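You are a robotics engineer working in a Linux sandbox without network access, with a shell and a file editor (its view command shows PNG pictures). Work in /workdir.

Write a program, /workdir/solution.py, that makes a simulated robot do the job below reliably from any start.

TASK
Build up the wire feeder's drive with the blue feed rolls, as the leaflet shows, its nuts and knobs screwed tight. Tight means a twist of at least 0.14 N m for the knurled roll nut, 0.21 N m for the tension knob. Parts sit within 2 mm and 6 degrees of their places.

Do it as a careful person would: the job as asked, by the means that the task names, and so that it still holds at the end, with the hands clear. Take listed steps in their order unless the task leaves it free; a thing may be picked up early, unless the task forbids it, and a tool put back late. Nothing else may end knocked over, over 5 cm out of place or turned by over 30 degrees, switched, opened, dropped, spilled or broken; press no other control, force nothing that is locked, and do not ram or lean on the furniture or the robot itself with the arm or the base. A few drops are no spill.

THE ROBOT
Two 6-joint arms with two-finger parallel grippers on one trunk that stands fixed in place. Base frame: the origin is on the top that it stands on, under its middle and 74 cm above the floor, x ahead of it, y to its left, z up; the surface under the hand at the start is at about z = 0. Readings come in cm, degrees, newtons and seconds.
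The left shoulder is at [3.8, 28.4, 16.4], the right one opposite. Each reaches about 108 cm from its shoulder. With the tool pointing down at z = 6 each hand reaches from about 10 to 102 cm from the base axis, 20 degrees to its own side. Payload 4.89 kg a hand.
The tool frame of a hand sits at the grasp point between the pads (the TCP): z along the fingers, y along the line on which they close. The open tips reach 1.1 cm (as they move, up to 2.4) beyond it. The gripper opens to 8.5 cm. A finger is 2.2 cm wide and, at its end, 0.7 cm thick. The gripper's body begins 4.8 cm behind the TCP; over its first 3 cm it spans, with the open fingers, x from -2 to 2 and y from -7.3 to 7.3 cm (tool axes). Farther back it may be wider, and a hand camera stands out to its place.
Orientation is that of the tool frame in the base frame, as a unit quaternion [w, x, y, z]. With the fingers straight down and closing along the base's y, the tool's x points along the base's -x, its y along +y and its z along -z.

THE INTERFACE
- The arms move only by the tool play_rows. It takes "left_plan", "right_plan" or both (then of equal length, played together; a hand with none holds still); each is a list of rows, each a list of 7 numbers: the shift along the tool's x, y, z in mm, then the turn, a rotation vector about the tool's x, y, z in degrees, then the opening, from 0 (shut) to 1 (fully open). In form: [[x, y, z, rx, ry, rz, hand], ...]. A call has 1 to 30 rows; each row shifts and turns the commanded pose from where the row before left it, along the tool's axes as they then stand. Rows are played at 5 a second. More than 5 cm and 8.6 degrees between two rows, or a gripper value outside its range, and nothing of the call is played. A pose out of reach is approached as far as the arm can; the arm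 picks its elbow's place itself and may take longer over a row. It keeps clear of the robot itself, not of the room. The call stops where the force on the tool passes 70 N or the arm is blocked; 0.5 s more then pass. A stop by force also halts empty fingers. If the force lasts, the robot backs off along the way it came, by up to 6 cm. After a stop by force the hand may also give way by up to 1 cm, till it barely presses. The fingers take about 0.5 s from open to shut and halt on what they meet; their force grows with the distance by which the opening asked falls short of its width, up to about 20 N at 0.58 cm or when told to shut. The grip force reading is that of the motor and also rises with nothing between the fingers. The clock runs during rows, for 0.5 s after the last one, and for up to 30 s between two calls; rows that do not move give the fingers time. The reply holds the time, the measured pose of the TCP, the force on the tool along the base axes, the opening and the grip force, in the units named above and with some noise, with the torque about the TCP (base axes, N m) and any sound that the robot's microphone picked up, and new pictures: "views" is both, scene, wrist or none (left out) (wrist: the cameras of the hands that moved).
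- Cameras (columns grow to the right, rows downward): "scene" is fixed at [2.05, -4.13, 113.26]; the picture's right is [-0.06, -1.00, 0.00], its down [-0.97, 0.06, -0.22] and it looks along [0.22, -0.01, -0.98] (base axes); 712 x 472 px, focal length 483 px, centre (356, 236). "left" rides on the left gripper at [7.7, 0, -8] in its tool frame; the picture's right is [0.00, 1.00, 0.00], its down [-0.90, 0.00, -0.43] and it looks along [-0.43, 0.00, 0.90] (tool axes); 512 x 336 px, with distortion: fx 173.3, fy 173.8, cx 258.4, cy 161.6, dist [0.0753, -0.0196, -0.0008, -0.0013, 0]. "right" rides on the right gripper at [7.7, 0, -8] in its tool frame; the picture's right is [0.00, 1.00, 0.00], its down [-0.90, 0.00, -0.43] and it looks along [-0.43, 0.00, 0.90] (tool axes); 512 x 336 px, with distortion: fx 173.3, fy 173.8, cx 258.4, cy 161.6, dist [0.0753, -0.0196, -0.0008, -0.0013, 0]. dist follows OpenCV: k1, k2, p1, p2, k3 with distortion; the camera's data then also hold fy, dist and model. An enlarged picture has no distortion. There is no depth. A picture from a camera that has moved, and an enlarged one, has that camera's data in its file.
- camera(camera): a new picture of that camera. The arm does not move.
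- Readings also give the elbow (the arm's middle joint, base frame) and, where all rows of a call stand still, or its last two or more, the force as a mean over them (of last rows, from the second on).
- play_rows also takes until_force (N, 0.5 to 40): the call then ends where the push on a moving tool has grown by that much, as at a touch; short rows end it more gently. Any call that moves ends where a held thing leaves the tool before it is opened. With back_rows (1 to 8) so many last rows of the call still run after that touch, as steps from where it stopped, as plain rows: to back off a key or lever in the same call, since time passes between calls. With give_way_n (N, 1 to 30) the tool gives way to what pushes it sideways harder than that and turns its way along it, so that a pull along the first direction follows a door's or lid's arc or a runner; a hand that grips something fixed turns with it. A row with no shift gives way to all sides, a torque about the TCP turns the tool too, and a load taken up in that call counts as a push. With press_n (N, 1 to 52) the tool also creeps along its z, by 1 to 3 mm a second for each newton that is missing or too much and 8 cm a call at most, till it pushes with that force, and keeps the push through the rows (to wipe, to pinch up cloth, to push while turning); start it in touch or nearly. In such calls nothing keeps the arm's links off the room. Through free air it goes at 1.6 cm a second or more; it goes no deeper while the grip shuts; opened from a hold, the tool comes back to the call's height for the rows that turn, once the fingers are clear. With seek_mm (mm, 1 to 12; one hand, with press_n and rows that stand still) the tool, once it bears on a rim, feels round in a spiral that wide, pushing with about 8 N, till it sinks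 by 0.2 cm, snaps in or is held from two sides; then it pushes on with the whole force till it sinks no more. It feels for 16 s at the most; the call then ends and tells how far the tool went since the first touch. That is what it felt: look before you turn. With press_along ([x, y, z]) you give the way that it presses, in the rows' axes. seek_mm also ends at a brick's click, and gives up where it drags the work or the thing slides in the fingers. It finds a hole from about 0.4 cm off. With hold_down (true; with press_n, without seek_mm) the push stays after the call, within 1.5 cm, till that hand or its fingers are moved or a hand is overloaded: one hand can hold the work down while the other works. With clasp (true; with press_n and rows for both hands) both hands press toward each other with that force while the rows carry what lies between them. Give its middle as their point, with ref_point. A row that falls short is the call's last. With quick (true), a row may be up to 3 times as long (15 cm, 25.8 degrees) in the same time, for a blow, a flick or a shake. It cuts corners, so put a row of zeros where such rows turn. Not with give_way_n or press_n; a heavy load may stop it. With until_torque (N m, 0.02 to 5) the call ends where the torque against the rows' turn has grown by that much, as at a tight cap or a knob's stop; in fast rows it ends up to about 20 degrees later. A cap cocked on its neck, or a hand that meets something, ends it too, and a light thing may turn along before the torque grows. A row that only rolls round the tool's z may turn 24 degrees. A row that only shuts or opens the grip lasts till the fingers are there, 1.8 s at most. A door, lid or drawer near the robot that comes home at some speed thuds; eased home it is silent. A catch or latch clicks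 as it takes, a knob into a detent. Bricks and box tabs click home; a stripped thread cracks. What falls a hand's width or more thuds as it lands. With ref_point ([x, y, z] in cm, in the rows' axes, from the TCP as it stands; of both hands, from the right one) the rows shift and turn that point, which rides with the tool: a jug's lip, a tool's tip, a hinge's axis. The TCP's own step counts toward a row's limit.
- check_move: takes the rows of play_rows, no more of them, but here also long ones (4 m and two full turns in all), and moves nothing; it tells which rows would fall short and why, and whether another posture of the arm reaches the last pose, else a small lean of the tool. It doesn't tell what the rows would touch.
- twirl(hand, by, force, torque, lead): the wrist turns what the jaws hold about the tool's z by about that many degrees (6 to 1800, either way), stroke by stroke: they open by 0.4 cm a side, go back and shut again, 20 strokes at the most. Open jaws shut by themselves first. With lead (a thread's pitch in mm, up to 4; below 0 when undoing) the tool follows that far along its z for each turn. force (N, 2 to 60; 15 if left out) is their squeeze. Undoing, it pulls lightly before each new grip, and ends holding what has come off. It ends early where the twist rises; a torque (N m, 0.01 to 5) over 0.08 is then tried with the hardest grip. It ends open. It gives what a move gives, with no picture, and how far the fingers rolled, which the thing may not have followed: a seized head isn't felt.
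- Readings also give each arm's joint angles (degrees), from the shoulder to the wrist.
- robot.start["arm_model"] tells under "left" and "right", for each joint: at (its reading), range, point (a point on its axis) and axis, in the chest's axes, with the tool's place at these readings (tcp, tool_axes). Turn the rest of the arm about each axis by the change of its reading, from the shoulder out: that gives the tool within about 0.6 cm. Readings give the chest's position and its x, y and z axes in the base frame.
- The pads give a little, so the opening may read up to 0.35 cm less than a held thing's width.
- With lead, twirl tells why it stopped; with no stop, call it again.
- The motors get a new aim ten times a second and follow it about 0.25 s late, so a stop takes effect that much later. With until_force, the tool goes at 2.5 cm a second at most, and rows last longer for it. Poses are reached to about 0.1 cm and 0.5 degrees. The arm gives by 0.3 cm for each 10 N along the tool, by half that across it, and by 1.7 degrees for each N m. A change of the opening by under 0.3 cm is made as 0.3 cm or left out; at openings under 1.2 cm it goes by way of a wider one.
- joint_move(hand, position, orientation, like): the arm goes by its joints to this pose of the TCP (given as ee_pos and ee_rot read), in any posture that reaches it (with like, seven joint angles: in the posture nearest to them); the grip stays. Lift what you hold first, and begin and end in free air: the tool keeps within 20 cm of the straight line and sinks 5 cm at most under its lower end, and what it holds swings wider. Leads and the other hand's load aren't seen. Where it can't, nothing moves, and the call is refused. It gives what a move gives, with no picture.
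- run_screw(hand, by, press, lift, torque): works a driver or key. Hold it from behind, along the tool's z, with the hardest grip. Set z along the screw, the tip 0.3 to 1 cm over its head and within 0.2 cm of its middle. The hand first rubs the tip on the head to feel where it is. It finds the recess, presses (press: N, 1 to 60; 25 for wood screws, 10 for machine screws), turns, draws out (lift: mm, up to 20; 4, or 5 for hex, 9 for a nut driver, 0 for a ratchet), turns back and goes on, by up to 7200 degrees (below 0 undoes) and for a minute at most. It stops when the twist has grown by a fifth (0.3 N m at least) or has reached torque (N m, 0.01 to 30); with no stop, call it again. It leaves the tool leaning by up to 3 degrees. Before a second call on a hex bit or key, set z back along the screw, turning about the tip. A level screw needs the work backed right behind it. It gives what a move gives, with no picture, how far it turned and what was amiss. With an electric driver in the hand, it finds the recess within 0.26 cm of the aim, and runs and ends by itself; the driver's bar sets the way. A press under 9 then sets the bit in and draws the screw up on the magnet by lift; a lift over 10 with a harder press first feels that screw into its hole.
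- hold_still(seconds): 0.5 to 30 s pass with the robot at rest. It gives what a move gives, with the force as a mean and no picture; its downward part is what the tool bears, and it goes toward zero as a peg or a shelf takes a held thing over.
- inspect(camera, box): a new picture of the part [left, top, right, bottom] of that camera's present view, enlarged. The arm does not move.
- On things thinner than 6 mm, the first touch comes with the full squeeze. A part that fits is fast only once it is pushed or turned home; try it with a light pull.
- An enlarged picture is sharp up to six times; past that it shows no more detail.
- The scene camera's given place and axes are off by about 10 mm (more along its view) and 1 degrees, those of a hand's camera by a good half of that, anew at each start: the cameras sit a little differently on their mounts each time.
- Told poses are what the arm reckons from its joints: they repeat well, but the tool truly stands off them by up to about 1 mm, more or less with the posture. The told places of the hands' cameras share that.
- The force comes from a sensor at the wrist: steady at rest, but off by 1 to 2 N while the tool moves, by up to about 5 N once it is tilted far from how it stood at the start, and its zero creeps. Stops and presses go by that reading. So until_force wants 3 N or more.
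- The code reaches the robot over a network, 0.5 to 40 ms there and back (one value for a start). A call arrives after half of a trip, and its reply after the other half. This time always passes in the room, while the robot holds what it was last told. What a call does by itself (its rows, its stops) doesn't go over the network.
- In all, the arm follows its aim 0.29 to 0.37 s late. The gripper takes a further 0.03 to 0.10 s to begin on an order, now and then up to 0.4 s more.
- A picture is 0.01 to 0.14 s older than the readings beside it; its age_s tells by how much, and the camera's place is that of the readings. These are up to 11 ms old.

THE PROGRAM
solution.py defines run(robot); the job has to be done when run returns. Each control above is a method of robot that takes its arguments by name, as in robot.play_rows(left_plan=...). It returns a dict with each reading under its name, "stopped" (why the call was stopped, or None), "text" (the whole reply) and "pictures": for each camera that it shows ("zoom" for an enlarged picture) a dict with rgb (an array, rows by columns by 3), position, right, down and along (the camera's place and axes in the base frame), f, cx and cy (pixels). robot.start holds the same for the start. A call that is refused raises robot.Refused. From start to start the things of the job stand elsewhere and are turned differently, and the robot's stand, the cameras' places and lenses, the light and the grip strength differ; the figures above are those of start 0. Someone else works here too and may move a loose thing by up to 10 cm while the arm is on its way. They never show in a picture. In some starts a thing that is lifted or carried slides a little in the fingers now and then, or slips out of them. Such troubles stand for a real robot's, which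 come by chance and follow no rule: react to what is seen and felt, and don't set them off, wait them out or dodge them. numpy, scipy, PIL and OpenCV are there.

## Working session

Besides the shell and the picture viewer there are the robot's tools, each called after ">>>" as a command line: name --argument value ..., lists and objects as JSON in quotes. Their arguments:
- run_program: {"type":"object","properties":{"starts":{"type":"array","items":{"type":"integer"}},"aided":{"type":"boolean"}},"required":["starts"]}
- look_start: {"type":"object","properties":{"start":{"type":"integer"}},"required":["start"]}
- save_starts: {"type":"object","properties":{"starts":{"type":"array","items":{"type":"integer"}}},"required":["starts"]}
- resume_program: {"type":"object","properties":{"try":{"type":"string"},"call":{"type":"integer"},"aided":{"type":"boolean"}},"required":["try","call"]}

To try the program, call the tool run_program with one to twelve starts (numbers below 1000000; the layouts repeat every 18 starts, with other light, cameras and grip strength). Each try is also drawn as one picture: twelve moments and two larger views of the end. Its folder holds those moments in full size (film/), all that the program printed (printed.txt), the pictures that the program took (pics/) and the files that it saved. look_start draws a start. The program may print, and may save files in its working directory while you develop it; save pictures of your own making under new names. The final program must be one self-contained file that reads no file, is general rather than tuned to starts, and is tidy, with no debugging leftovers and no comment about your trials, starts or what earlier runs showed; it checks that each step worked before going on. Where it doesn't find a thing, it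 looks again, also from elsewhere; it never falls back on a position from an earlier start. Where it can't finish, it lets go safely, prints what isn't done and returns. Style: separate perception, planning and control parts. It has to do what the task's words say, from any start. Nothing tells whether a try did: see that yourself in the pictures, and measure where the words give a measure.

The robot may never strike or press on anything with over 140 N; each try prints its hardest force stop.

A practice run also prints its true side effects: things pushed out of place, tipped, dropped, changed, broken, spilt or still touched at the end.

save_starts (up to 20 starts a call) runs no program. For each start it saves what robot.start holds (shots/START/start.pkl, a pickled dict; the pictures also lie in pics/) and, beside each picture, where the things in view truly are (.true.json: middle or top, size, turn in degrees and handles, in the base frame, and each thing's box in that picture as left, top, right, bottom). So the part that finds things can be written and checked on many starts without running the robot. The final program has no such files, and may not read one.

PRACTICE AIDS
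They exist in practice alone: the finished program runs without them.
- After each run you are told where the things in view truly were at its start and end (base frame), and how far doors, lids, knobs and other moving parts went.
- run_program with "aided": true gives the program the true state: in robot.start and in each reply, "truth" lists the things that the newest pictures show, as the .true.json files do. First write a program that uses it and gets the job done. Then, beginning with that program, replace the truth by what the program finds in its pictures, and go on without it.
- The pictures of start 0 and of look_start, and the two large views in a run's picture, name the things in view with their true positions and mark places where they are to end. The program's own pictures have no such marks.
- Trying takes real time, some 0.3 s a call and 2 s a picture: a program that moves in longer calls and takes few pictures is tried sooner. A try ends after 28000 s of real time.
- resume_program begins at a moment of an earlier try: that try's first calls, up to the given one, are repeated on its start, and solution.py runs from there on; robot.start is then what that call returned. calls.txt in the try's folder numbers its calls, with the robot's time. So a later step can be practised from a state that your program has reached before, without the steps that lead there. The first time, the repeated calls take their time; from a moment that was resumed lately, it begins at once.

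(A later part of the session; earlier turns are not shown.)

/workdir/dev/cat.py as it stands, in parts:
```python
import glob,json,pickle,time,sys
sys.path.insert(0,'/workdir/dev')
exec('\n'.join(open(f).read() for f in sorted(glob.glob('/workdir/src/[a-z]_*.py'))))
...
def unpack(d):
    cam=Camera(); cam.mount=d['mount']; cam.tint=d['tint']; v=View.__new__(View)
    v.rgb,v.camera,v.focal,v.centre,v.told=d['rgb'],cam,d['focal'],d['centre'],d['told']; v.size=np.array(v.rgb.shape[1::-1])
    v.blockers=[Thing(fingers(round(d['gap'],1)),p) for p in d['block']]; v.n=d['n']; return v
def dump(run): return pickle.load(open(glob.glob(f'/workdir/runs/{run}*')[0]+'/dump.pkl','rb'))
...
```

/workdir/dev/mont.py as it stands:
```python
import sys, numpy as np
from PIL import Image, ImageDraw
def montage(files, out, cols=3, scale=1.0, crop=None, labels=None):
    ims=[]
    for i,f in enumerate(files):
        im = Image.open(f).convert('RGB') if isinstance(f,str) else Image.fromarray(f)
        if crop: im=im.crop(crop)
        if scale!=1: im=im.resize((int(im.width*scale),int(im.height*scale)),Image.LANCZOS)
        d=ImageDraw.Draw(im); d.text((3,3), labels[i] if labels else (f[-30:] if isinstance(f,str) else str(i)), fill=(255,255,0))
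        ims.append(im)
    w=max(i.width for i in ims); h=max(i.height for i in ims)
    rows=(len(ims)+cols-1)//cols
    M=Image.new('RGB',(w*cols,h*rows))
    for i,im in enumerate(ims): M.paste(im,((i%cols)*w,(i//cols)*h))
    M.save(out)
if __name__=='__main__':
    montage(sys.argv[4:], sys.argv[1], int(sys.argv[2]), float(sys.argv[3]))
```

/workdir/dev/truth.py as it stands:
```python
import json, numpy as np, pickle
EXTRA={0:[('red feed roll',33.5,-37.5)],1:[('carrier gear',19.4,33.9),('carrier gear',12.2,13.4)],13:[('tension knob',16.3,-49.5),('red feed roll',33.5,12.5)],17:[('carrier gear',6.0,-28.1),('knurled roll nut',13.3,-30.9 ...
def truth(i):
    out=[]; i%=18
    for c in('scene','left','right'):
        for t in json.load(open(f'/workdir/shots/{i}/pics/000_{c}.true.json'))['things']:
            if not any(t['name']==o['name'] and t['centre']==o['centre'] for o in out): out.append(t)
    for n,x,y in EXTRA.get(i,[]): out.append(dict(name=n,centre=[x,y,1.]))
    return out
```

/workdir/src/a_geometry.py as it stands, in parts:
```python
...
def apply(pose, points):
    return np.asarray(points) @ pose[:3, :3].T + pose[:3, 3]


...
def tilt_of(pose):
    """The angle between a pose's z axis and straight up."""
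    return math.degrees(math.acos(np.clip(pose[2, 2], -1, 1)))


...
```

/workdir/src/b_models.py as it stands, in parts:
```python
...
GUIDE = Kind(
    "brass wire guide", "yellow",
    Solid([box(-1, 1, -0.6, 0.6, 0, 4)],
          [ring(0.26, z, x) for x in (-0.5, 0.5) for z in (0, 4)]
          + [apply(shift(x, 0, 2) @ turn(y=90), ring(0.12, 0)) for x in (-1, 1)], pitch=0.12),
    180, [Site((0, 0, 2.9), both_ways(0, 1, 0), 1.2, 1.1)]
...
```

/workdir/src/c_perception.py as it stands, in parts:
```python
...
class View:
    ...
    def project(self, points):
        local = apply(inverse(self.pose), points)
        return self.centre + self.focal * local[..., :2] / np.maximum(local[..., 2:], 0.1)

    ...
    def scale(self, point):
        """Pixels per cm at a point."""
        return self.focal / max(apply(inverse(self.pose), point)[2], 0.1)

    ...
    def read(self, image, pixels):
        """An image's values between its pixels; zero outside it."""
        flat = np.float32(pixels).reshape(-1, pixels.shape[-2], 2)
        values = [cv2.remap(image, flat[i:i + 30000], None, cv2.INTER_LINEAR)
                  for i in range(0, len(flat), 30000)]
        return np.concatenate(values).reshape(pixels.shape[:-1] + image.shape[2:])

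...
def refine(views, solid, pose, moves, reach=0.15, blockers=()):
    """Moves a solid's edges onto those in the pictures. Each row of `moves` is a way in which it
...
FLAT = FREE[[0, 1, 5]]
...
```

>>> run_program --starts '[8]' --aided true

```text
start 8: the program ran to its end; ended at 137 s after 148 calls; force stops 0; side effects: none; picture: runs/033_start8/film.png
truly, at the start (base frame, cm): drive pinion middle [7.8, 29.5, 1.2], turned -142.0 degrees; brass wire guide middle [30.0, 15.7, 2.0], turned 169.0 degrees; carrier gear middle [39.9, 2.7, 1.3], turned 34.0 degrees; blue feed roll middle [17.1, 24.1, 0.7], turned -79.0 degrees; pressure arm middle [38.7, 14.2, 1.5], turned -116.0 degrees; carrier gear middle [31.0, -40.6, 1.3], turned -176.0 degrees; blue feed roll middle [9.4, -4.3, 0.7], turned -57.0 degrees; pressure arm middle [35.8, -20.7, 1.5], turned 115.0 degrees; knurled roll nut middle [33.5, 35.5, 0.9], turned -51.0 degrees; tension knob middle [34.6, 46.8, 1.3], turned -130.0 degrees; knurled roll nut middle [20.4, -16.4, 0.9], turned 148.0 degrees; tension knob middle [20.7, -23.1, 1.3], turned 33.0 degrees; feeder leaflet middle [55.7, 1.5, 13.3], turned -93.0 degrees; red feed roll middle [28.5, 27.5, 0.7], turned -90.0 degrees
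truly, at the end (base frame, cm): drive pinion middle [7.8, 29.5, 1.2], turned -142.0 degrees; brass wire guide middle [30.0, 15.7, 2.0], turned 169.0 degrees; carrier gear middle [39.9, 2.7, 1.3], turned 34.0 degrees; blue feed roll middle [17.1, 24.1, 0.7], turned -79.0 degrees; pressure arm middle [38.7, 14.2, 1.5], turned -116.0 degrees; carrier gear middle [31.0, -40.6, 1.3], turned -176.0 degrees; blue feed roll middle [9.4, -4.3, 0.7], turned -57.0 degrees; pressure arm middle [35.8, -20.7, 1.5], turned 115.0 degrees; knurled roll nut middle [33.5, 35.5, 0.9], turned -51.0 degrees; tension knob middle [34.6, 46.8, 1.3], turned -130.0 degrees; knurled roll nut middle [20.4, -16.4, 0.9], turned 148.0 degrees; tension knob middle [20.7, -23.1, 1.3], turned 33.0 degrees; feeder leaflet middle [55.7, 1.5, 13.3], turned -93.0 degrees; red feed roll middle [28.5, 27.5, 0.7], turned -90.0 degrees; red feed roll middle [28.5, -27.5, 0.7], turned -90.0 degrees
Traceback (most recent call last):
  File "solution.py", line 2160, in run
    try: _run(Proxy(robot))
         ~~~~^^^^^^^^^^^^^^
  File "solution.py", line 2058, in run
    fitter.work()
    ~~~~~~~~~~~^^
  File "solution.py", line 2198, in _work
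    part,sights=sc.find_fallen(kind,apply(goal,kind.solid.middle)*[1,1,0],[]); h=s.hand; P=h.planner
                                          ^^^^
UnboundLocalError: cannot access local variable 'goal' where it is not associated with a value
```

```bash
cd /workdir && grep -E "TRUTH|stage|MISHAP|Error" runs/033_start8/log.txt | cut -c1-200
```

```text
[c148 t137 cpu18] stage 0 False
UnboundLocalError: cannot access local variable 'goal' where it is not associated with a value
```

>>> run_program --starts '[1]' --aided true

```text
start 1: the program ran to its end; ended at 575 s after 544 calls; force stops 0; side effects: none; picture: runs/034_start1/film.png
truly, at the start (base frame, cm): drive pinion middle [37.0, 44.5, 1.2], turned 77.0 degrees; brass wire guide middle [23.0, -16.6, 2.0], turned 103.0 degrees; blue feed roll middle [41.4, 23.1, 0.7], turned -77.0 degrees; pressure arm middle [43.2, -3.5, 1.5], turned -34.0 degrees; blue feed roll middle [14.1, -25.1, 0.7], turned 76.0 degrees; pressure arm middle [32.7, -25.0, 1.5], turned -96.0 degrees; knurled roll nut middle [20.8, 45.8, 0.9], turned 164.0 degrees; tension knob middle [44.0, 46.3, 1.3], turned 77.0 degrees; knurled roll nut middle [56.8, -12.8, 0.9], turned -73.0 degrees; tension knob middle [50.3, -30.7, 1.3], turned -103.0 degrees; feeder leaflet middle [61.5, 17.2, 13.3], turned -89.0 degrees; red feed roll middle [33.5, 37.5, 0.7], turned -90.0 degrees; red feed roll middle [33.5, -17.5, 0.7], turned -90.0 degrees
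truly, at the end (base frame, cm): drive pinion middle [37.0, 44.5, 1.2], turned 77.0 degrees; brass wire guide middle [15.1, -16.0, 2.0], turned 31.0 degrees; carrier gear middle [19.4, 33.9, 1.3], turned 18.0 degrees; blue feed roll middle [41.4, 23.1, 0.7], turned -77.0 degrees; pressure arm middle [43.2, -3.5, 1.5], turned -34.0 degrees; blue feed roll middle [14.1, -25.1, 0.7], turned 76.0 degrees; pressure arm middle [32.7, -25.0, 1.5], turned -96.0 degrees; knurled roll nut middle [20.8, 45.8, 0.9], turned 164.0 degrees; tension knob middle [44.0, 46.3, 1.3], turned 77.0 degrees; knurled roll nut middle [56.8, -12.8, 0.9], turned -73.0 degrees; tension knob middle [50.3, -30.7, 1.3], turned -103.0 degrees; red feed roll middle [33.5, 37.5, 0.7], turned -90.0 degrees; feeder leaflet middle [61.5, 17.2, 13.3], turned -89.0 degrees
The drive is built up.
```

```bash
cd /workdir && grep -E "TRUTH|stage|MISHAP|Error" runs/034_start1/log.txt | cut -c1-200
```

```text
[c148 t165 cpu15] stage 0 True
[c172 t180 cpu18] TRUTH list 11 [([18.0, -16.0, 1.0], 90, -67.0)]
[c191 t210 cpu19] stage 1 True
[c213 t226 cpu22] TRUTH list 11 [([15.0, -15.9, 2.0], 180, -150.0)]
[c231 t252 cpu22] stage 2 True
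[c255 t268 cpu26] TRUTH list 11 [([17.9, -16.0, 1.0], 90, -89.0)]
[c274 t298 cpu28] stage 3 True
[c296 t313 cpu30] TRUTH list 11 [([15.1, -15.9, 2.0], 180, -150.0)]
[c314 t340 cpu31] stage 4 True
[c338 t356 cpu34] TRUTH list 11 [([18.0, -16.0, 1.0], 90, 117.0)]
[c357 t386 cpu36] stage 5 True
[c379 t402 cpu38] TRUTH list 12 [([15.0, -16.0, 2.0], 180, -150.0)]
[c397 t428 cpu39] stage 6 True
[c421 t444 cpu42] TRUTH list 11 [([17.9, -16.0, 1.0], 90, -133.0)]
[c440 t473 cpu43] stage 7 True
[c461 t488 cpu45] TRUTH list 13 [([17.9, -16.0, 2.0], 0, 30.0)]
[c479 t512 cpu46] stage 8 True
[c501 t528 cpu49] TRUTH list 12 [([17.9, -16.1, 1.0], 90, 160.0)]
[c519 t552 cpu49] stage 9 True
[c541 t567 cpu52] TRUTH list 12 [([15.1, -16.0, 2.0], 0, 31.0)]
```

```bash
cd /workdir && cat > /tmp/v.py <<'EOF'
import sys; sys.path.insert(0,'/workdir/dev')
from cat import *
D=[d for d in dump('034_start1') if d[0]=='face' and d[1] in('top','stage1','stage3','stage7')]
ims=[]
for d in D:
    v=unpack(d[3]); pose=refine([v],GUIDE.solid,d[4],FLAT); z=4 if tilt_of(pose)<90 else 0
    P=np.stack(np.meshgrid(np.linspace(-1.2,1.2,360),np.linspace(-.8,.8,240),[z],indexing='xy'),-1)[:,:,0]
    im=np.uint8(v.read(np.float32(v.rgb),v.project(apply(pose,P)))); cv2.putText(im,d[1]+' %.0f'%v.scale(apply(pose,[0,0,z])),(2,14),0,.5,(255,255,255),1); ims.append(im)
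cv2.imwrite('/workdir/out/a.png',np.vstack([np.hstack(ims[0::2]),np.hstack(ims[1::2])])[...,::-1])
EOF
python3 /tmp/v.py
```

```text
(no output)
```

```bash
cd /workdir; wc -l src/*.py; cat src/a_geometry.py src/b_models.py
```

```text
  257 src/a_geometry.py
  210 src/b_models.py
  234 src/c_perception.py
  269 src/d_finding.py
  372 src/e_planning.py
  315 src/f_control.py
  406 src/g_job.py
 2063 total
"""Builds up the wire feeder's drive with the blue feed rolls, in the order of its leaflet.

Lengths are in cm, angles in degrees, forces in N, torques in N m. A pose is a 4 x 4 matrix.
The sections are: geometry, models, perception, planning, control, and the job itself.
"""
import contextlib
import functools
import itertools
import math
from dataclasses import dataclass, field

import cv2
import numpy as np
from scipy.optimize import least_squares
from scipy.spatial.transform import Rotation

# ======================================================================================
# Geometry
# ======================================================================================

UP = np.array([0.0, 0.0, 1.0])


def unit(vector):
    return vector / np.linalg.norm(vector, axis=-1, keepdims=True)


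def wrap(angle, period=360.0):
    return (angle + period / 2) % period - period / 2


def shift(x=0.0, y=0.0, z=0.0):
    pose = np.eye(4)
    pose[:3, 3] = x, y, z
    return pose


def turn(x=0.0, y=0.0, z=0.0):
    """The pose that turns by a rotation vector."""
    pose = np.eye(4)
    pose[:3, :3] = cv2.Rodrigues(np.radians([float(x), float(y), float(z)]))[0]
    return pose


def twist(steps):
    """The pose for three shifts and a rotation vector."""
    return shift(*steps[:3]) @ turn(*steps[3:])


def untwist(pose):
    return np.r_[pose[:3, 3], Rotation.from_matrix(pose[:3, :3]).as_rotvec(degrees=True)]


def inverse(pose):
    back = np.eye(4)
    back[:3, :3] = pose[:3, :3].T
    back[:3, 3] = -pose[:3, 3] @ pose[:3, :3]
    return back


def apply(pose, points):
    return np.asarray(points) @ pose[:3, :3].T + pose[:3, 3]


def placed(pose, position):
    """The same orientation at another position."""
    return shift(*(position - pose[:3, 3])) @ pose


def raised(pose, height):
    return shift(z=height) @ pose


def yaw_of(pose):
    return math.degrees(math.atan2(-pose[0, 1], pose[1, 1]))


def tilt_of(pose):
    """The angle between a pose's z axis and straight up."""
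    return math.degrees(math.acos(np.clip(pose[2, 2], -1, 1)))


def hanging(x, y, z, yaw=0.0):
    """The pose of a tool that points straight down."""
    return shift(x, y, z) @ turn(z=yaw) @ turn(y=180)


def span(a, b):
    """The distance between two points as seen from above."""
    return math.hypot(a[0] - b[0], a[1] - b[1])


def grid(*axes):
    return np.stack(np.meshgrid(*axes, indexing="ij"), -1).reshape(-1, len(axes))


def around(reach, step):
    count = round(reach / step)
    return np.arange(-count, count + 1) * step


def circle(radius, x=0.0, y=0.0, corners=32):
    angles = np.arange(corners) * 2 * np.pi / corners
    return np.c_[x + radius * np.cos(angles), y + radius * np.sin(angles)]


def rectangle(x0, x1, y0, y1):
    return np.array([[x0, y0], [x1, y0], [x1, y1], [x0, y1]], float)


def level(outline, z):
    return np.c_[outline, np.full(len(outline), float(z))]


def loop(corners):
    """The segments of a closed line."""
    return np.stack([corners, np.roll(corners, -1, 0)], 1)


def sample(segments, pitch):
    """Points along segments, and the direction at each."""
    points, directions = [], []
    for start, end in segments:
        count = max(1, round(np.linalg.norm(end - start) / pitch))
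        points.append(start + np.outer((np.arange(count) + 0.5) / count, end - start))
        directions.append(np.tile(unit(end - start), (count, 1)))
    return np.vstack(points), np.vstack(directions)


class Prism:
    """A convex outline, drawn counter-clockwise, raised from one height to another."""

    def __init__(self, outline, low, high, drawn=True):
        self.outline, self.low, self.high, self.drawn = np.array(outline, float), low, high, drawn
        self.corners = np.vstack([level(self.outline, low), level(self.outline, high)])
        self.middle = self.corners.mean(0)
        self.size = np.linalg.norm(self.corners - self.middle, axis=1).max()
        self.round = len(self.outline) > 8
        sides = self.outline[:: max(1, len(self.outline) // 16)]
        outward = unit(np.roll(sides, -1, 0) - sides) @ [[0, -1], [1, 0]]
        self.normals = np.vstack([level(outward, 0), UP, -UP])
        self.offsets = np.r_[np.sum(outward * sides, 1), high, -low]

    def distance(self, points):
        """A lower bound for the distance from the surface; negative inside."""
        gaps = points @ self.normals.T - self.offsets
        side, end = gaps[:, :-2].max(1), gaps[:, -2:].max(1)
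        return np.where((side > 0) & (end > 0), np.hypot(side, end), np.maximum(side, end))

    def hides(self, points, eye):
        """Whether the line from each point to the eye passes through the prism."""
        room = self.offsets - 0.025 - points @ self.normals.T
        rate = (eye - points) @ self.normals.T + 1e-9
        crossing = room / rate
        enters = np.where(rate < 0, crossing, 0).max(1)
        return enters < np.where(rate > 0, crossing, 1).min(1)

    def sides(self, eye):
        """The two lines along which a round prism turns away from the eye."""
        across = np.cross(UP, eye - self.middle)[:2] + 1e-9
        radius = np.linalg.norm(self.outline[0] - self.middle[:2])
        feet = self.middle[:2] + np.outer([-radius, radius], unit(across))
        return np.stack([level(feet, self.low), level(feet, self.high)], 1)


def disc(radius, low, high, x=0.0, y=0.0, drawn=True):
    return Prism(circle(radius, x, y, 32 if radius > 0.6 else 16), low, high, drawn)


def box(x0, x1, y0, y1, low, high, drawn=True):
    return Prism(rectangle(x0, x1, y0, y1), low, high, drawn)


class Solid:
    """A body made of prisms. Marks are further lines that show on it; bulk is what it fills
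    beyond its prisms, as between teeth."""

    def __init__(self, prisms, marks=(), bulk=(), pitch=0.2):
        self.prisms, self.body, self.pitch = prisms, prisms + list(bulk), pitch
        corners = np.vstack([prism.corners for prism in self.body])
        self.middle = (corners.min(0) + corners.max(0)) / 2
        self.size = np.linalg.norm(corners - self.middle, axis=1).max()
        self.corners = corners
        lines = [sample(mark, pitch) for mark in marks]
        lines += [line for prism in prisms if prism.drawn for line in self._creases(prism)]
        self.points = np.vstack([np.zeros((0, 3))] + [line[0] for line in lines])
        self.directions = np.vstack([np.zeros((0, 3))] + [line[1] for line in lines])

    def _creases(self, prism):
        """The edges of a prism, without the stretches where it merges with another."""
        top, bottom = level(prism.outline, prism.high), level(prism.outline, prism.low)
        edges = [(loop(top), -0.05), (loop(bottom), 0.05)]
        if not prism.round:
            edges.append((np.stack([bottom, top], 1), 0.0))
        for segments, inward in edges:
            points, directions = sample(segments, self.pitch)
            free = np.ones(len(points), bool)
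            for other in self.prisms:
                if other is not prism:
                    free &= other.distance(points + inward * UP) > -0.01
            yield points[free], directions[free]

    def edges(self, eye):
        """The edge points, with their directions, that show from an eye in the body's frame."""
        lines = [(self.points, self.directions)]
        lines += [sample(p.sides(eye), self.pitch) for p in self.prisms if p.round and p.drawn]
        points, directions = (np.vstack(half) for half in zip(*lines))
        shown = ~self.hides(points, eye)
        return points[shown], directions[shown]

    def hides(self, points, eye):
        hidden = np.zeros(len(points), bool)
        for prism in self.prisms:
            hidden |= prism.hides(points, eye)
        return hidden

    def skin(self, pitch):
        """Points spread over the surface."""
        points = [self.corners]
        for prism in self.body:
            rim = np.vstack([prism.outline[:: 1 + prism.round],
                             sample(loop(prism.outline), pitch)[0][:: 1 + 99 * prism.round]])
            count = 2 + int((prism.high - prism.low) / pitch)
            points += [level(rim, z) for z in np.linspace(prism.low, prism.high, count)]
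            for share in np.arange(0, 1, pitch / np.ptp(prism.outline, axis=0).min() * 2):
                inner = prism.middle[:2] + share * (rim - prism.middle[:2])
                points += [level(inner, prism.low), level(inner, prism.high)]
        points = np.vstack(points)
        return points[np.unique(np.round(points / pitch * 2), axis=0, return_index=True)[1]]


@dataclass(eq=False)
class Thing:
    """A solid at a pose in the base frame."""
    solid: Solid
    pose: np.ndarray
    kind: object = None

    @property
    def middle(self):
        return apply(self.pose, self.solid.middle)

    def hides(self, points, eye):
        back = inverse(self.pose)
        return self.solid.hides(apply(back, points), apply(back, eye))

    def clearance(self, points, radii=0.0, most=2.0):
        """The least gap between this thing and balls at the points, told up to a limit."""
        points, radii = apply(inverse(self.pose), points), np.broadcast_to(radii, len(points))
        near = np.linalg.norm(points - self.solid.middle, axis=1) - radii < self.solid.size + most
        if near.any():
            points, radii = points[near], radii[near]
            for prism in self.solid.body:
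                near = np.linalg.norm(points - prism.middle, axis=1) - radii < prism.size + most
                if near.any():
                    most = min(most, (prism.distance(points[near]) - radii[near]).min())
        return most


# ======================================================================================
# Models: the parts, the feeder's base, the leaflet and the gripper
# ======================================================================================

def ring(radius, z, x=0.0, y=0.0):
    return loop(level(circle(radius, x, y, 32 if radius > 0.6 else 16 if radius > 0.25 else 10), z))


def teeth(count, root, tip, low, high):
    flanks = np.array([[[root + 0.06, -0.11, low + 0.15], [tip, -0.02, low + 0.15]],
                       [[root + 0.06, 0.11, low + 0.15], [tip, 0.02, low + 0.15]],
                       [[root + 0.06, -0.08, high - 0.08], [tip, -0.01, high - 0.08]],
                       [[root + 0.06, 0.08, high - 0.08], [tip, 0.01, high - 0.08]]])
    return np.vstack([apply(turn(z=360 / count * i), flanks) for i in range(count)])


def lobes(z):
    angles = np.radians(np.arange(0, 360, 7.5))
    radii = 1.435 + 0.165 * np.cos(6 * angles)
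    return loop(level(np.c_[radii * np.cos(angles), radii * np.sin(angles)], z))


def hexagon(radius, z, x=0.0, yaw=0.0):
    return loop(apply(shift(x) @ turn(z=yaw), level(circle(radius, corners=6), z)))


@dataclass(eq=False)
class Site:
    """Where a part can be gripped: the point between the pads, the way they close (in the part's
    frame), the part's width there, and how far the fingertips reach past that point."""
    point: tuple
    closing: list
    width: float
    depth: float


def radial(step, first=0):
    return [turn(z=angle)[:3, 1] for angle in range(first, 360, step)]


def both_ways(*axis):
    return [np.array(axis, float), -np.array(axis, float)]


@dataclass
class Thread:
    """A part that is screwed on: its pitch, its way down, how high over its seat the fingertips
    are kept, and the torques that it needs and gets."""
    pitch: float
    travel: float
    tips: float
    needed: float
    aimed: float


@dataclass(eq=False)
class Kind:
    """A sort of part. Its frame sits in the middle of its foot, z up as it is fitted."""
    name: str
    colour: str
    solid: Solid
    period: float                       # turn after which it looks the same; 0 if round
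    sites: list = field(default_factory=list)        # the first `fitting` ones serve to fit it
    rests: list = field(default_factory=list)        # the ways it can lie other than upright
    leeway: float = 0.0                 # tilt from which it falls back onto its foot
    fitting: int = 1
    reversible: bool = False
    thread: Thread = None
    weight: float = 1.0                 # evens out the scores of parts whose edges show faintly

    def __post_init__(self):
        self.skin = self.solid.skin(0.4)
        self.height = self.solid.corners[:, 2].max()
        self.round = self.period <= 60

    def resting(self, orientation, x, y, floor=0.0):
        """The pose with the middle over (x, y) and the lowest point on a floor."""
        lowest = apply(orientation, self.solid.corners - self.solid.middle)[:, 2].min()
        return shift(x, y, floor - lowest) @ orientation @ shift(*-self.solid.middle)


ROLL = Solid([disc(1.95, 0.08, 1.32)],
             [ring(radius, z) for radius in (1.258, 1.846) for z in (0, 1.4)],
             [disc(1.85, 0, 1.4)])

PINION = Kind(
    "drive pinion", "pale",
    Solid([disc(1.55, 0, 0.8), disc(1.0, 0.8, 2.37)],
          [hexagon(0.6, 2.4, yaw=30), hexagon(0.68, 0, yaw=30), teeth(18, 1.55, 2.0, 0, 0.8)],
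          [disc(2.0, 0, 0.8)]),
    60, [Site((0, 0, 1.7), radial(60, 30), 2.0, 0.7), Site((0, 0, 1.7), radial(15), 2.2, 0.7),
         Site((0, 0, 0.4), radial(20), 4.0, 0.6)],
    [turn(y=122), turn(y=180)], 35, weight=1.3)

GEAR = Kind(
    "carrier gear", "pale",
    Solid([disc(2.13, 0, 0.8), disc(1.48, 0.8, 1.2), disc(1.14, 1.2, 2.62)],
          [ring(0.52, 2.62), ring(0.6, 0), teeth(24, 2.13, 2.6, 0, 0.8)], [disc(2.6, 0, 0.8)]),
    15, [Site((0, 0, 2.0), radial(15), 2.28, 0.62), Site((0, 0, 0.4), radial(15), 5.2, 0.6)],
    [turn(y=129), turn(y=180)], 35, weight=1.5)

GUIDE = Kind(
    "brass wire guide", "yellow",
    Solid([box(-1, 1, -0.6, 0.6, 0, 4)],
          [ring(0.26, z, x) for x in (-0.5, 0.5) for z in (0, 4)]
          + [apply(shift(x, 0, 2) @ turn(y=90), ring(0.12, 0)) for x in (-1, 1)], pitch=0.12),
    180, [Site((0, 0, 2.9), both_ways(0, 1, 0), 1.2, 1.1)]
    + [Site((0, 0, z), both_ways(*axis), width, depth) for z in (2, 0.6, 3.4)
       for axis, width, depth in (((0, 1, 0), 1.2, 0.7), ((1, 0, 0), 2.0, 0.5))]
    + [Site((0, 0, 2), both_ways(0, 0, 1), 4.0, 0.5)],
    [turn(x=90), turn(y=90)], reversible=True, weight=0.9)

BLUE_ROLL = Kind("blue feed roll", "blue", ROLL, 0, [Site((0, 0, 0.7), radial(15), 3.9, 0.48)],
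                 [turn(y=90)], 35, reversible=True)

RED_ROLL = Kind("red feed roll", "red", ROLL, 0, reversible=True)

NUT = Kind(
    "knurled roll nut", "dark",
    Solid([disc(1.29, 0.03, 1.55), disc(1.09, 1.55, 1.7)], [ring(0.37, 0)], pitch=0.15),
    0, [Site((0, 0, 0.85), radial(15), 2.6, 0.58)], [turn(y=90), turn(y=180)], 20,
    thread=Thread(0.11, 0.66, 0.8, 0.14, 0.2))

ARM = Kind(
    "pressure arm", "yellow",
    Solid([box(-3.1, 3.1, -1, 1, 0, 3), box(-0.68, 0.68, -3.45, -0.9, 0, 1.15),
           Prism([[-0.8, -3.45], [0.8, -3.45], [1.216, -0.9], [-1.216, -0.9]], 2.68, 3),
           disc(1.57, 1.25, 2.6, 0, -2.85)],
          [ring(0.45, z, x) for x in (-2.2, 2.2) for z in (0, 3)] + [ring(0.4, 3.02, 0, -2.85)],
          pitch=0.25),
    360, [Site((x, 0, 1.8), both_ways(0, 1, 0), 2.0, 1.0) for x in (-2.8, 2.8)]
    + [Site((0, 0, 1.5), both_ways(1, 0, 0), 6.2, 0.8), Site((0, 0, 1.5), both_ways(0, 0, 1), 3.0, 0.8)],
    [turn(x=-90), turn(y=90), turn(y=-90), turn(x=180)], 5, fitting=2, weight=0.8)

KNOB = Kind(
    "tension knob", "red",
    Solid([disc(0.88, 0, 1.22), disc(1.27, 1.22, 2.45, drawn=False)],
          [lobes(1.26), lobes(2.41), ring(0.4, 2.47), ring(0.42, 0)], [disc(1.43, 1.22, 2.47)]),
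    60, [Site((0, 0, 1.85), radial(60), 2.87, 0.95), Site((0, 0, 1.85), radial(30), 3.2, 0.6),
         Site((0, 0, 0.6), radial(30), 1.76, 0.4)],
    [turn(y=110), turn(y=180)], 8, thread=Thread(0.125, 0.74, 1.15, 0.21, 0.29))

KINDS = [PINION, GEAR, GUIDE, BLUE_ROLL, RED_ROLL, NUT, ARM, KNOB]

# The base's frame lies on the bench, midway between the gear posts; the arms' pins are towards +x.
DECK = 5.0
DECK_OUTLINE = rectangle(-5.35, 8.3, -9.5, 9.5)
SHAFT, POSTS, DOWELS = (-2.466, 0.0), [(0.0, 3.4), (0.0, -3.4)], [(2.0, 0.5), (2.0, -0.5)]
PIVOTS, STUDS = [(6.5, 1.2), (6.5, -1.2)], [(6.5, 5.6), (6.5, -5.6)]
PIN_TIPS = np.array([(*SHAFT, 7.6, 0.28)] + [(*at, 8.45, 0.2) for at in POSTS]
                    + [(*at, 6.11, 0.1) for at in DOWELS] + [(*at, 8.52, 0.2) for at in PIVOTS]
                    + [(*at, 8.82, 0.25) for at in STUDS])
BASE = Solid([box(-5.7, 8.7, -11.2, 11.2, 0, 0.8), box(-4.6, 7.6, -8.6, 8.6, 0, 4.5),
              Prism(DECK_OUTLINE, 4.4, DECK), disc(0.55, DECK, 7.6, *SHAFT)]
             + [disc(0.5, DECK, 7.7, *at) for at in POSTS] + [disc(0.3, 7.7, 8.45, *at) for at in POSTS]
             + [disc(0.24, DECK, 6.11, *at) for at in DOWELS]
             + [disc(0.4, DECK, 8.52, *at) for at in PIVOTS]
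             + [disc(0.4, DECK, 8.82, *at) for at in STUDS]
             + [box(1.2, 2.8, y - 0.8, y + 0.8, DECK, 7.7) for y in (-8.5, 8.5)]
             + [box(1.6, 2.4, y - 1.8, y + 1.8, 6.5, 7.3) for y in (-8, 8)])
SHAFT_END = Solid([], [hexagon(0.3, 7.6), hexagon(0.55, 7.15)],
                  [disc(0.55, DECK, 7.6)], pitch=0.06)

# The leaflet is a tent; its frame lies under the ridge, which runs along y.
TENT_DEPTH, TENT_WIDTH, TENT_HEIGHT = 9.65, 21.0, 26.5
TENT = Solid([Prism([[-TENT_DEPTH, 0], [TENT_DEPTH, 0], [0, TENT_HEIGHT]], -TENT_WIDTH, TENT_WIDTH)],
             pitch=5)
TENT_UPRIGHT = turn(x=90)

MAST = Solid([disc(4.7, 0, 100), box(0, 7.8, -2.8, 2.8, 8.5, 13.5)], pitch=5)
WALL = Solid([box(0, 20, -90, 90, 0, 100, drawn=False)])
FULL_GAP = 8.52


@functools.lru_cache(maxsize=None)
def shoulder(side, parked=False):
    """An arm's column and shoulder, with x along its heading; if parked, also its upper arm."""
    prisms = [disc(9.3, 0, 5), disc(7.6, 0, 23), box(-6.6, 6.6, *sorted((0, -21 * side)), 10, 23)]
    upper = [box(-12, 7, *sorted((-7 * side, -21 * side)), 16, 66),
             box(-16, 6, *sorted((7 * side, -21 * side)), 50, 66)]
    return Solid(prisms + upper * parked, pitch=5)


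def fingertip(gap):
    """How far the fingertips reach past the TCP at an opening."""
    return 1.1 + 5.715 * (math.sqrt(1 - (gap / 11.43 - 0.0854) ** 2) - 0.7536)


@functools.lru_cache(maxsize=None)
def fingers(gap):
    """Pads, links and knuckles in the tool's frame."""
    tip, half = fingertip(gap), gap / 2
    layers = [(1.1, 0.0, 0.7, 3.75, 0.0), (0.7, 0.6, 1.3, 4.0, 0.65), (1.4, 0.1, 2.0, 5.0, 3.75),
              (1.9, 0.1, 3.1, 9.0, 5.0)]
    return Solid([box(-x, x, *sorted((side * (half + inner), side * (half + outer))),
                      tip - far, tip - near, drawn=False)
                  for x, inner, outer, far, near in layers for side in (-1, 1)])


@functools.lru_cache(maxsize=None)
def gripper_balls(gap):
    """Points and radii that cover the gripper and its camera, in the tool's frame."""
    prisms = fingers(gap).prisms
    skin = np.vstack([Solid(prisms[:4]).skin(0.5), Solid(prisms[4:]).skin(1.5)])
    balls = [(0, y, -7, 2.3) for y in (-2.5, 0, 2.5)] + [(0, 0, z, 4.2) for z in (-11, -14, -17, -20)]
    balls += [(7.9, 0, -8.8, 2.5), (5.2, 0, -10.5, 1.8), (-4.8, 0, -10.5, 2.3)]
    balls = np.vstack([level(skin, 0), balls])
    return balls[:, :3], balls[:, 3]
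```

```bash
cd /workdir; cat src/c_perception.py
```

```text
# ======================================================================================
# Perception
# ======================================================================================

CAMERA_PLACE = np.array([7.7, 0.0, -8.0])
CAMERA_AXES = np.array([[0, 1, 0], [-0.9025, 0, -0.4305], [-0.4305, 0, 0.9025]])
FRAME, FOCAL, CENTRE = np.array([512, 336]), 173.5, np.array([258.4, 161.6])


def grown(mask, pixels):
    return cv2.dilate(np.uint8(mask), np.ones((2 * round(pixels) + 1,) * 2, np.uint8)) > 0


class Camera:
    """What is learnt about a hand camera: how it sits on its mount, and the bench's tint in it."""

    def __init__(self):
        self.mount = np.eye(4)
        self.tint = None


class View:
    """An enlarged, hence undistorted, picture of a hand camera."""

    def __init__(self, picture, camera, blockers=()):
        self.rgb, self.camera, self.blockers = picture["rgb"], camera, list(blockers)
        self.focal, self.centre = picture["f"], np.array([picture["cx"], picture["cy"]]) - 0.5
        left, _, right = np.linalg.svd(np.c_[picture["right"], picture["down"], picture["along"]])
        self.told = shift(*picture["position"])
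        self.told[:3, :3] = left @ right
        self.size = np.array(self.rgb.shape[1::-1])

    @property
    def pose(self):
        return self.told @ self.camera.mount

    @property
    def eye(self):
        return self.pose[:3, 3]

    def project(self, points):
        local = apply(inverse(self.pose), points)
        return self.centre + self.focal * local[..., :2] / np.maximum(local[..., 2:], 0.1)

    def on_level(self, pixels, z):
        """Where the rays through pixels meet a height."""
        rays = level((np.reshape(pixels, (-1, 2)) - self.centre) / self.focal, 1) @ self.pose[:3, :3].T
        return self.eye + rays * (z - self.eye[2]) / np.minimum(rays[:, 2:], -1e-3)

    def scale(self, point):
        """Pixels per cm at a point."""
        return self.focal / max(apply(inverse(self.pose), point)[2], 0.1)

    def shows(self, pixels, margin=2):
        return np.all((pixels >= margin) & (pixels < self.size - margin), -1)

    def index(self, point):
        """The row and the column at which a point shows."""
        return tuple(np.clip(self.project(point), 0, self.size - 1).astype(int)[::-1])

    def read(self, image, pixels):
        """An image's values between its pixels; zero outside it."""
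        flat = np.float32(pixels).reshape(-1, pixels.shape[-2], 2)
        values = [cv2.remap(image, flat[i:i + 30000], None, cv2.INTER_LINEAR)
                  for i in range(0, len(flat), 30000)]
        return np.concatenate(values).reshape(pixels.shape[:-1] + image.shape[2:])

    def smooth(self):
        return cv2.GaussianBlur(np.float32(self.rgb), (0, 0), 1.0) + 1

    def light(self):
        return self.smooth.mean(2)

    def chroma(self):
        image = cv2.GaussianBlur(self.smooth, (0, 0), 1.2)
        return np.log(image[..., [0, 2]] / image[..., [1]])

    def slopes(self):
        """The edges' energy, and their direction as a vector of twice the angle."""
        image = np.sqrt(self.smooth + 8)
        dx, dy = (cv2.Sobel(image, cv2.CV_32F, *order) for order in ((1, 0), (0, 1)))
        energy = np.sum(dx * dx + dy * dy, 2)
        doubled = np.dstack([np.sum(dx * dx - dy * dy, 2), np.sum(2 * dx * dy, 2)])
        return energy, doubled

    def ridges(self):
        """Edge directions at a strength that peaks on an edge and hardly depends on its contrast."""
        energy, doubled = self.slopes
        floor = 5 * np.percentile(energy, 35) + 0.5
        return doubled / (0.6 * cv2.GaussianBlur(energy, (0, 0), 2.5) + 0.6 * energy + floor)[..., None]

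    def wide_ridges(self, blur):
        cache = self.__dict__.setdefault("blurred", {})
        blur = round(blur * 2) / 2
        if blur not in cache:
            gain = math.sqrt(1 + (blur / 1.5) ** 2)
            cache[blur] = cv2.GaussianBlur(self.ridges, (0, 0), blur) * gain if blur else self.ridges
        return cache[blur]

    def colours(self):
        """Masks of the colours that tell things apart, judged against the bench nearby."""
        tinge = self.chroma - self.camera.tint
        weight = np.float32((np.linalg.norm(tinge, axis=2) < 0.06) & (self.light > 35))[::4, ::4, None]
        spread = 0.9 * self.scale(self.on_level(self.size / 2, 0)[0])
        layers = np.dstack([tinge, self.light, np.ones_like(self.light)])[::4, ::4] * weight
        total = cv2.GaussianBlur(np.float32(layers), (0, 0), spread)
        total += 1e-3 * np.array([0, 0, np.median(self.light), 1], np.float32)
        usual = cv2.resize(total[..., :3] / total[..., 3:], tuple(map(int, self.size)))
        red, blue = np.moveaxis(tinge - usual[..., :2], 2, 0)
        ratio = self.light / usual[..., 2]
        masks = {"blue": (blue > 0.25) & (blue - red > 0.3), "red": (red > 0.5) & (blue > -0.3),
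                 "yellow": (blue < -0.4) & (red > 0.1)}
        plain = ~(masks["blue"] | masks["red"] | masks["yellow"])
        masks["dark"] = plain & (ratio < 0.56)
        masks["pale"] = plain & (ratio > 0.8) & ((np.hypot(red, blue) > 0.075) | (ratio > 1.25))
        masks["bench"] = (np.hypot(red, blue) < 0.055) & (ratio > 0.56) & (ratio < 1.25)
        masks["plain"] = plain & ~masks["bench"]
        return masks

    def cover(self, things, grow=0):
        """The mask of what things hide."""
        mask = np.zeros(self.rgb.shape[:2], np.uint8)
        for thing in things:
            for prism in thing.solid.body:
                corners = apply(thing.pose, prism.corners)
                depths = apply(inverse(self.pose), corners)[:, 2:] - 2
                ahead = depths[:, 0] > 0
                if ahead.any():
                    shares = (depths[ahead] / (depths[ahead] - depths[~ahead].T))[..., None]
                    cuts = corners[ahead, None] * (1 - shares) + corners[~ahead] * shares
                    pixels = self.project(np.vstack([corners[ahead], cuts.reshape(-1, 3)]))
                    cv2.fillConvexPoly(mask, cv2.convexHull(np.int32(np.round(pixels))), 1)
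        return grown(mask, grow)

    def edges(self, solid, pose, blockers=()):
        """A solid's visible edge points in its own frame, and their normals in the picture."""
        points, directions = solid.edges(apply(inverse(pose), self.eye))
        world = apply(pose, points)
        pixels = self.project(world)
        along = self.project(apply(pose, points + 0.01 * directions)) - pixels
        length = np.linalg.norm(along, axis=1) / (0.01 * self.scale(pose[:3, 3]))
        shown = self.shows(pixels) & (length > 0.3)
        for thing in (*self.blockers, *blockers):
            shown &= ~thing.hides(world, self.eye)
        return points[shown], unit(along[shown]) @ [[0, 1], [-1, 0]]


def bench_tint(views):
    """The commonest colour, which is the bench's."""
    chroma = np.vstack([v.chroma[::4, ::4][(v.light[::4, ::4] > 50) & (v.rgb[::4, ::4].max(2) < 245)]
                        for v in views])
    tint = np.median(chroma, 0)
    for reach in (0.1, 0.06, 0.04, 0.04):
        tint = np.median(chroma[np.linalg.norm(chroma - tint, axis=1) < reach], 0)
    return tint


def doubled(normals):
    return np.c_[normals[:, 0] ** 2 - normals[:, 1] ** 2, 2 * normals[:, 0] * normals[:, 1]]


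def agreement(views, solid, pose, shifts=np.zeros((1, 3)), slack=0.0, blockers=(), most=10000):
    """How well a solid's edges match the pictures, for a pose moved by each of the shifts."""
    total, count = np.zeros(len(shifts)), 0
    for view in views:
        points, normals = view.edges(solid, pose, blockers)
        if len(points):
            keep = np.unique(np.linspace(0, len(points) - 1, min(most, len(points))).astype(int))
            pixels = view.project(apply(pose, points[keep]) + shifts[:, None])
            found = view.read(view.wide_ridges(slack * view.scale(pose[:3, 3])), pixels)
            total += np.einsum("spk,pk->s", found, doubled(normals[keep])) * len(points) / len(keep)
            count += len(points)
    return total / (count + 10)


def nearest_edges(view, pixels, normals, reach):
    """How far along each normal the best edge lies, and how good it is."""
    steps = around(reach + 1, 0.5)
    line = pixels[:, None] + steps[:, None] * normals[:, None]
    strength = np.einsum("psk,pk->ps", view.read(view.slopes[1], line), doubled(normals))
    strength = np.sqrt(np.maximum(strength, 0))
    peaks = (strength[:, 1:-1] >= strength[:, :-2]) & (strength[:, 1:-1] > strength[:, 2:])
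    merit = peaks * np.sqrt(strength[:, 1:-1]) * np.exp(-0.5 * (steps[1:-1] / reach) ** 2)
    best, rows = merit.argmax(1) + 1, np.arange(len(pixels))
    before, peak, after = (strength[rows, best + k] for k in (-1, 0, 1))
    offset = steps[best] + 0.25 * (after - before) / (2 * peak - before - after + 1e-6)
    quality = np.sum(view.read(view.ridges, line[rows, best][None])[0] * doubled(normals), 1)
    return np.clip(offset, -reach, reach), np.clip(quality, 0, 1) * (merit.max(1) > 0)


def refine(views, solid, pose, moves, reach=0.15, blockers=()):
    """Moves a solid's edges onto those in the pictures. Each row of `moves` is a way in which it
    may move: a shift and a turn about its middle, in base axes, of about the size expected."""
    moves = np.array(moves, float)

    def moved(start, amounts):
        middle = apply(start, solid.middle)
        return shift(*middle) @ twist(amounts @ moves) @ shift(*-middle) @ start

    for share in (1.0, 0.7, 0.45, 0.3, 0.3):
        slopes, offsets, weights = [], [], []
        nudged = [moved(pose, 0.01 * step) for step in np.eye(len(moves))]
        for view in views:
            points, normals = view.edges(solid, pose, blockers)
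            if len(points) > 5:
                pixels = view.project(apply(pose, points))
                pixel_reach = max(2.0, share * reach * view.scale(pose[:3, 3]))
                offset, quality = nearest_edges(view, pixels, normals, pixel_reach)
                slopes.append(np.stack([np.sum((view.project(apply(other, points)) - pixels) * normals, 1)
                                        for other in nudged], 1) / 0.01 / pixel_reach)
                offsets.append(offset / pixel_reach)
                weights.append(quality)
        if not slopes:
            break
        slope, offset, weight = np.vstack(slopes), np.concatenate(offsets), np.concatenate(weights)
        amounts = np.zeros(len(moves))
        for _ in range(4):
            robust = slope.T * weight / (1 + ((offset - slope @ amounts) / 0.35) ** 2)
            amounts = np.linalg.solve(robust @ slope + 0.3 * np.eye(len(moves)), robust @ offset)
        pose = moved(pose, amounts)
    return pose


FREE = np.diag([0.3, 0.3, 0.3, 8, 8, 8])
FLAT = FREE[[0, 1, 5]]
UPRIGHT = FREE[[0, 1, 2, 5]]
```

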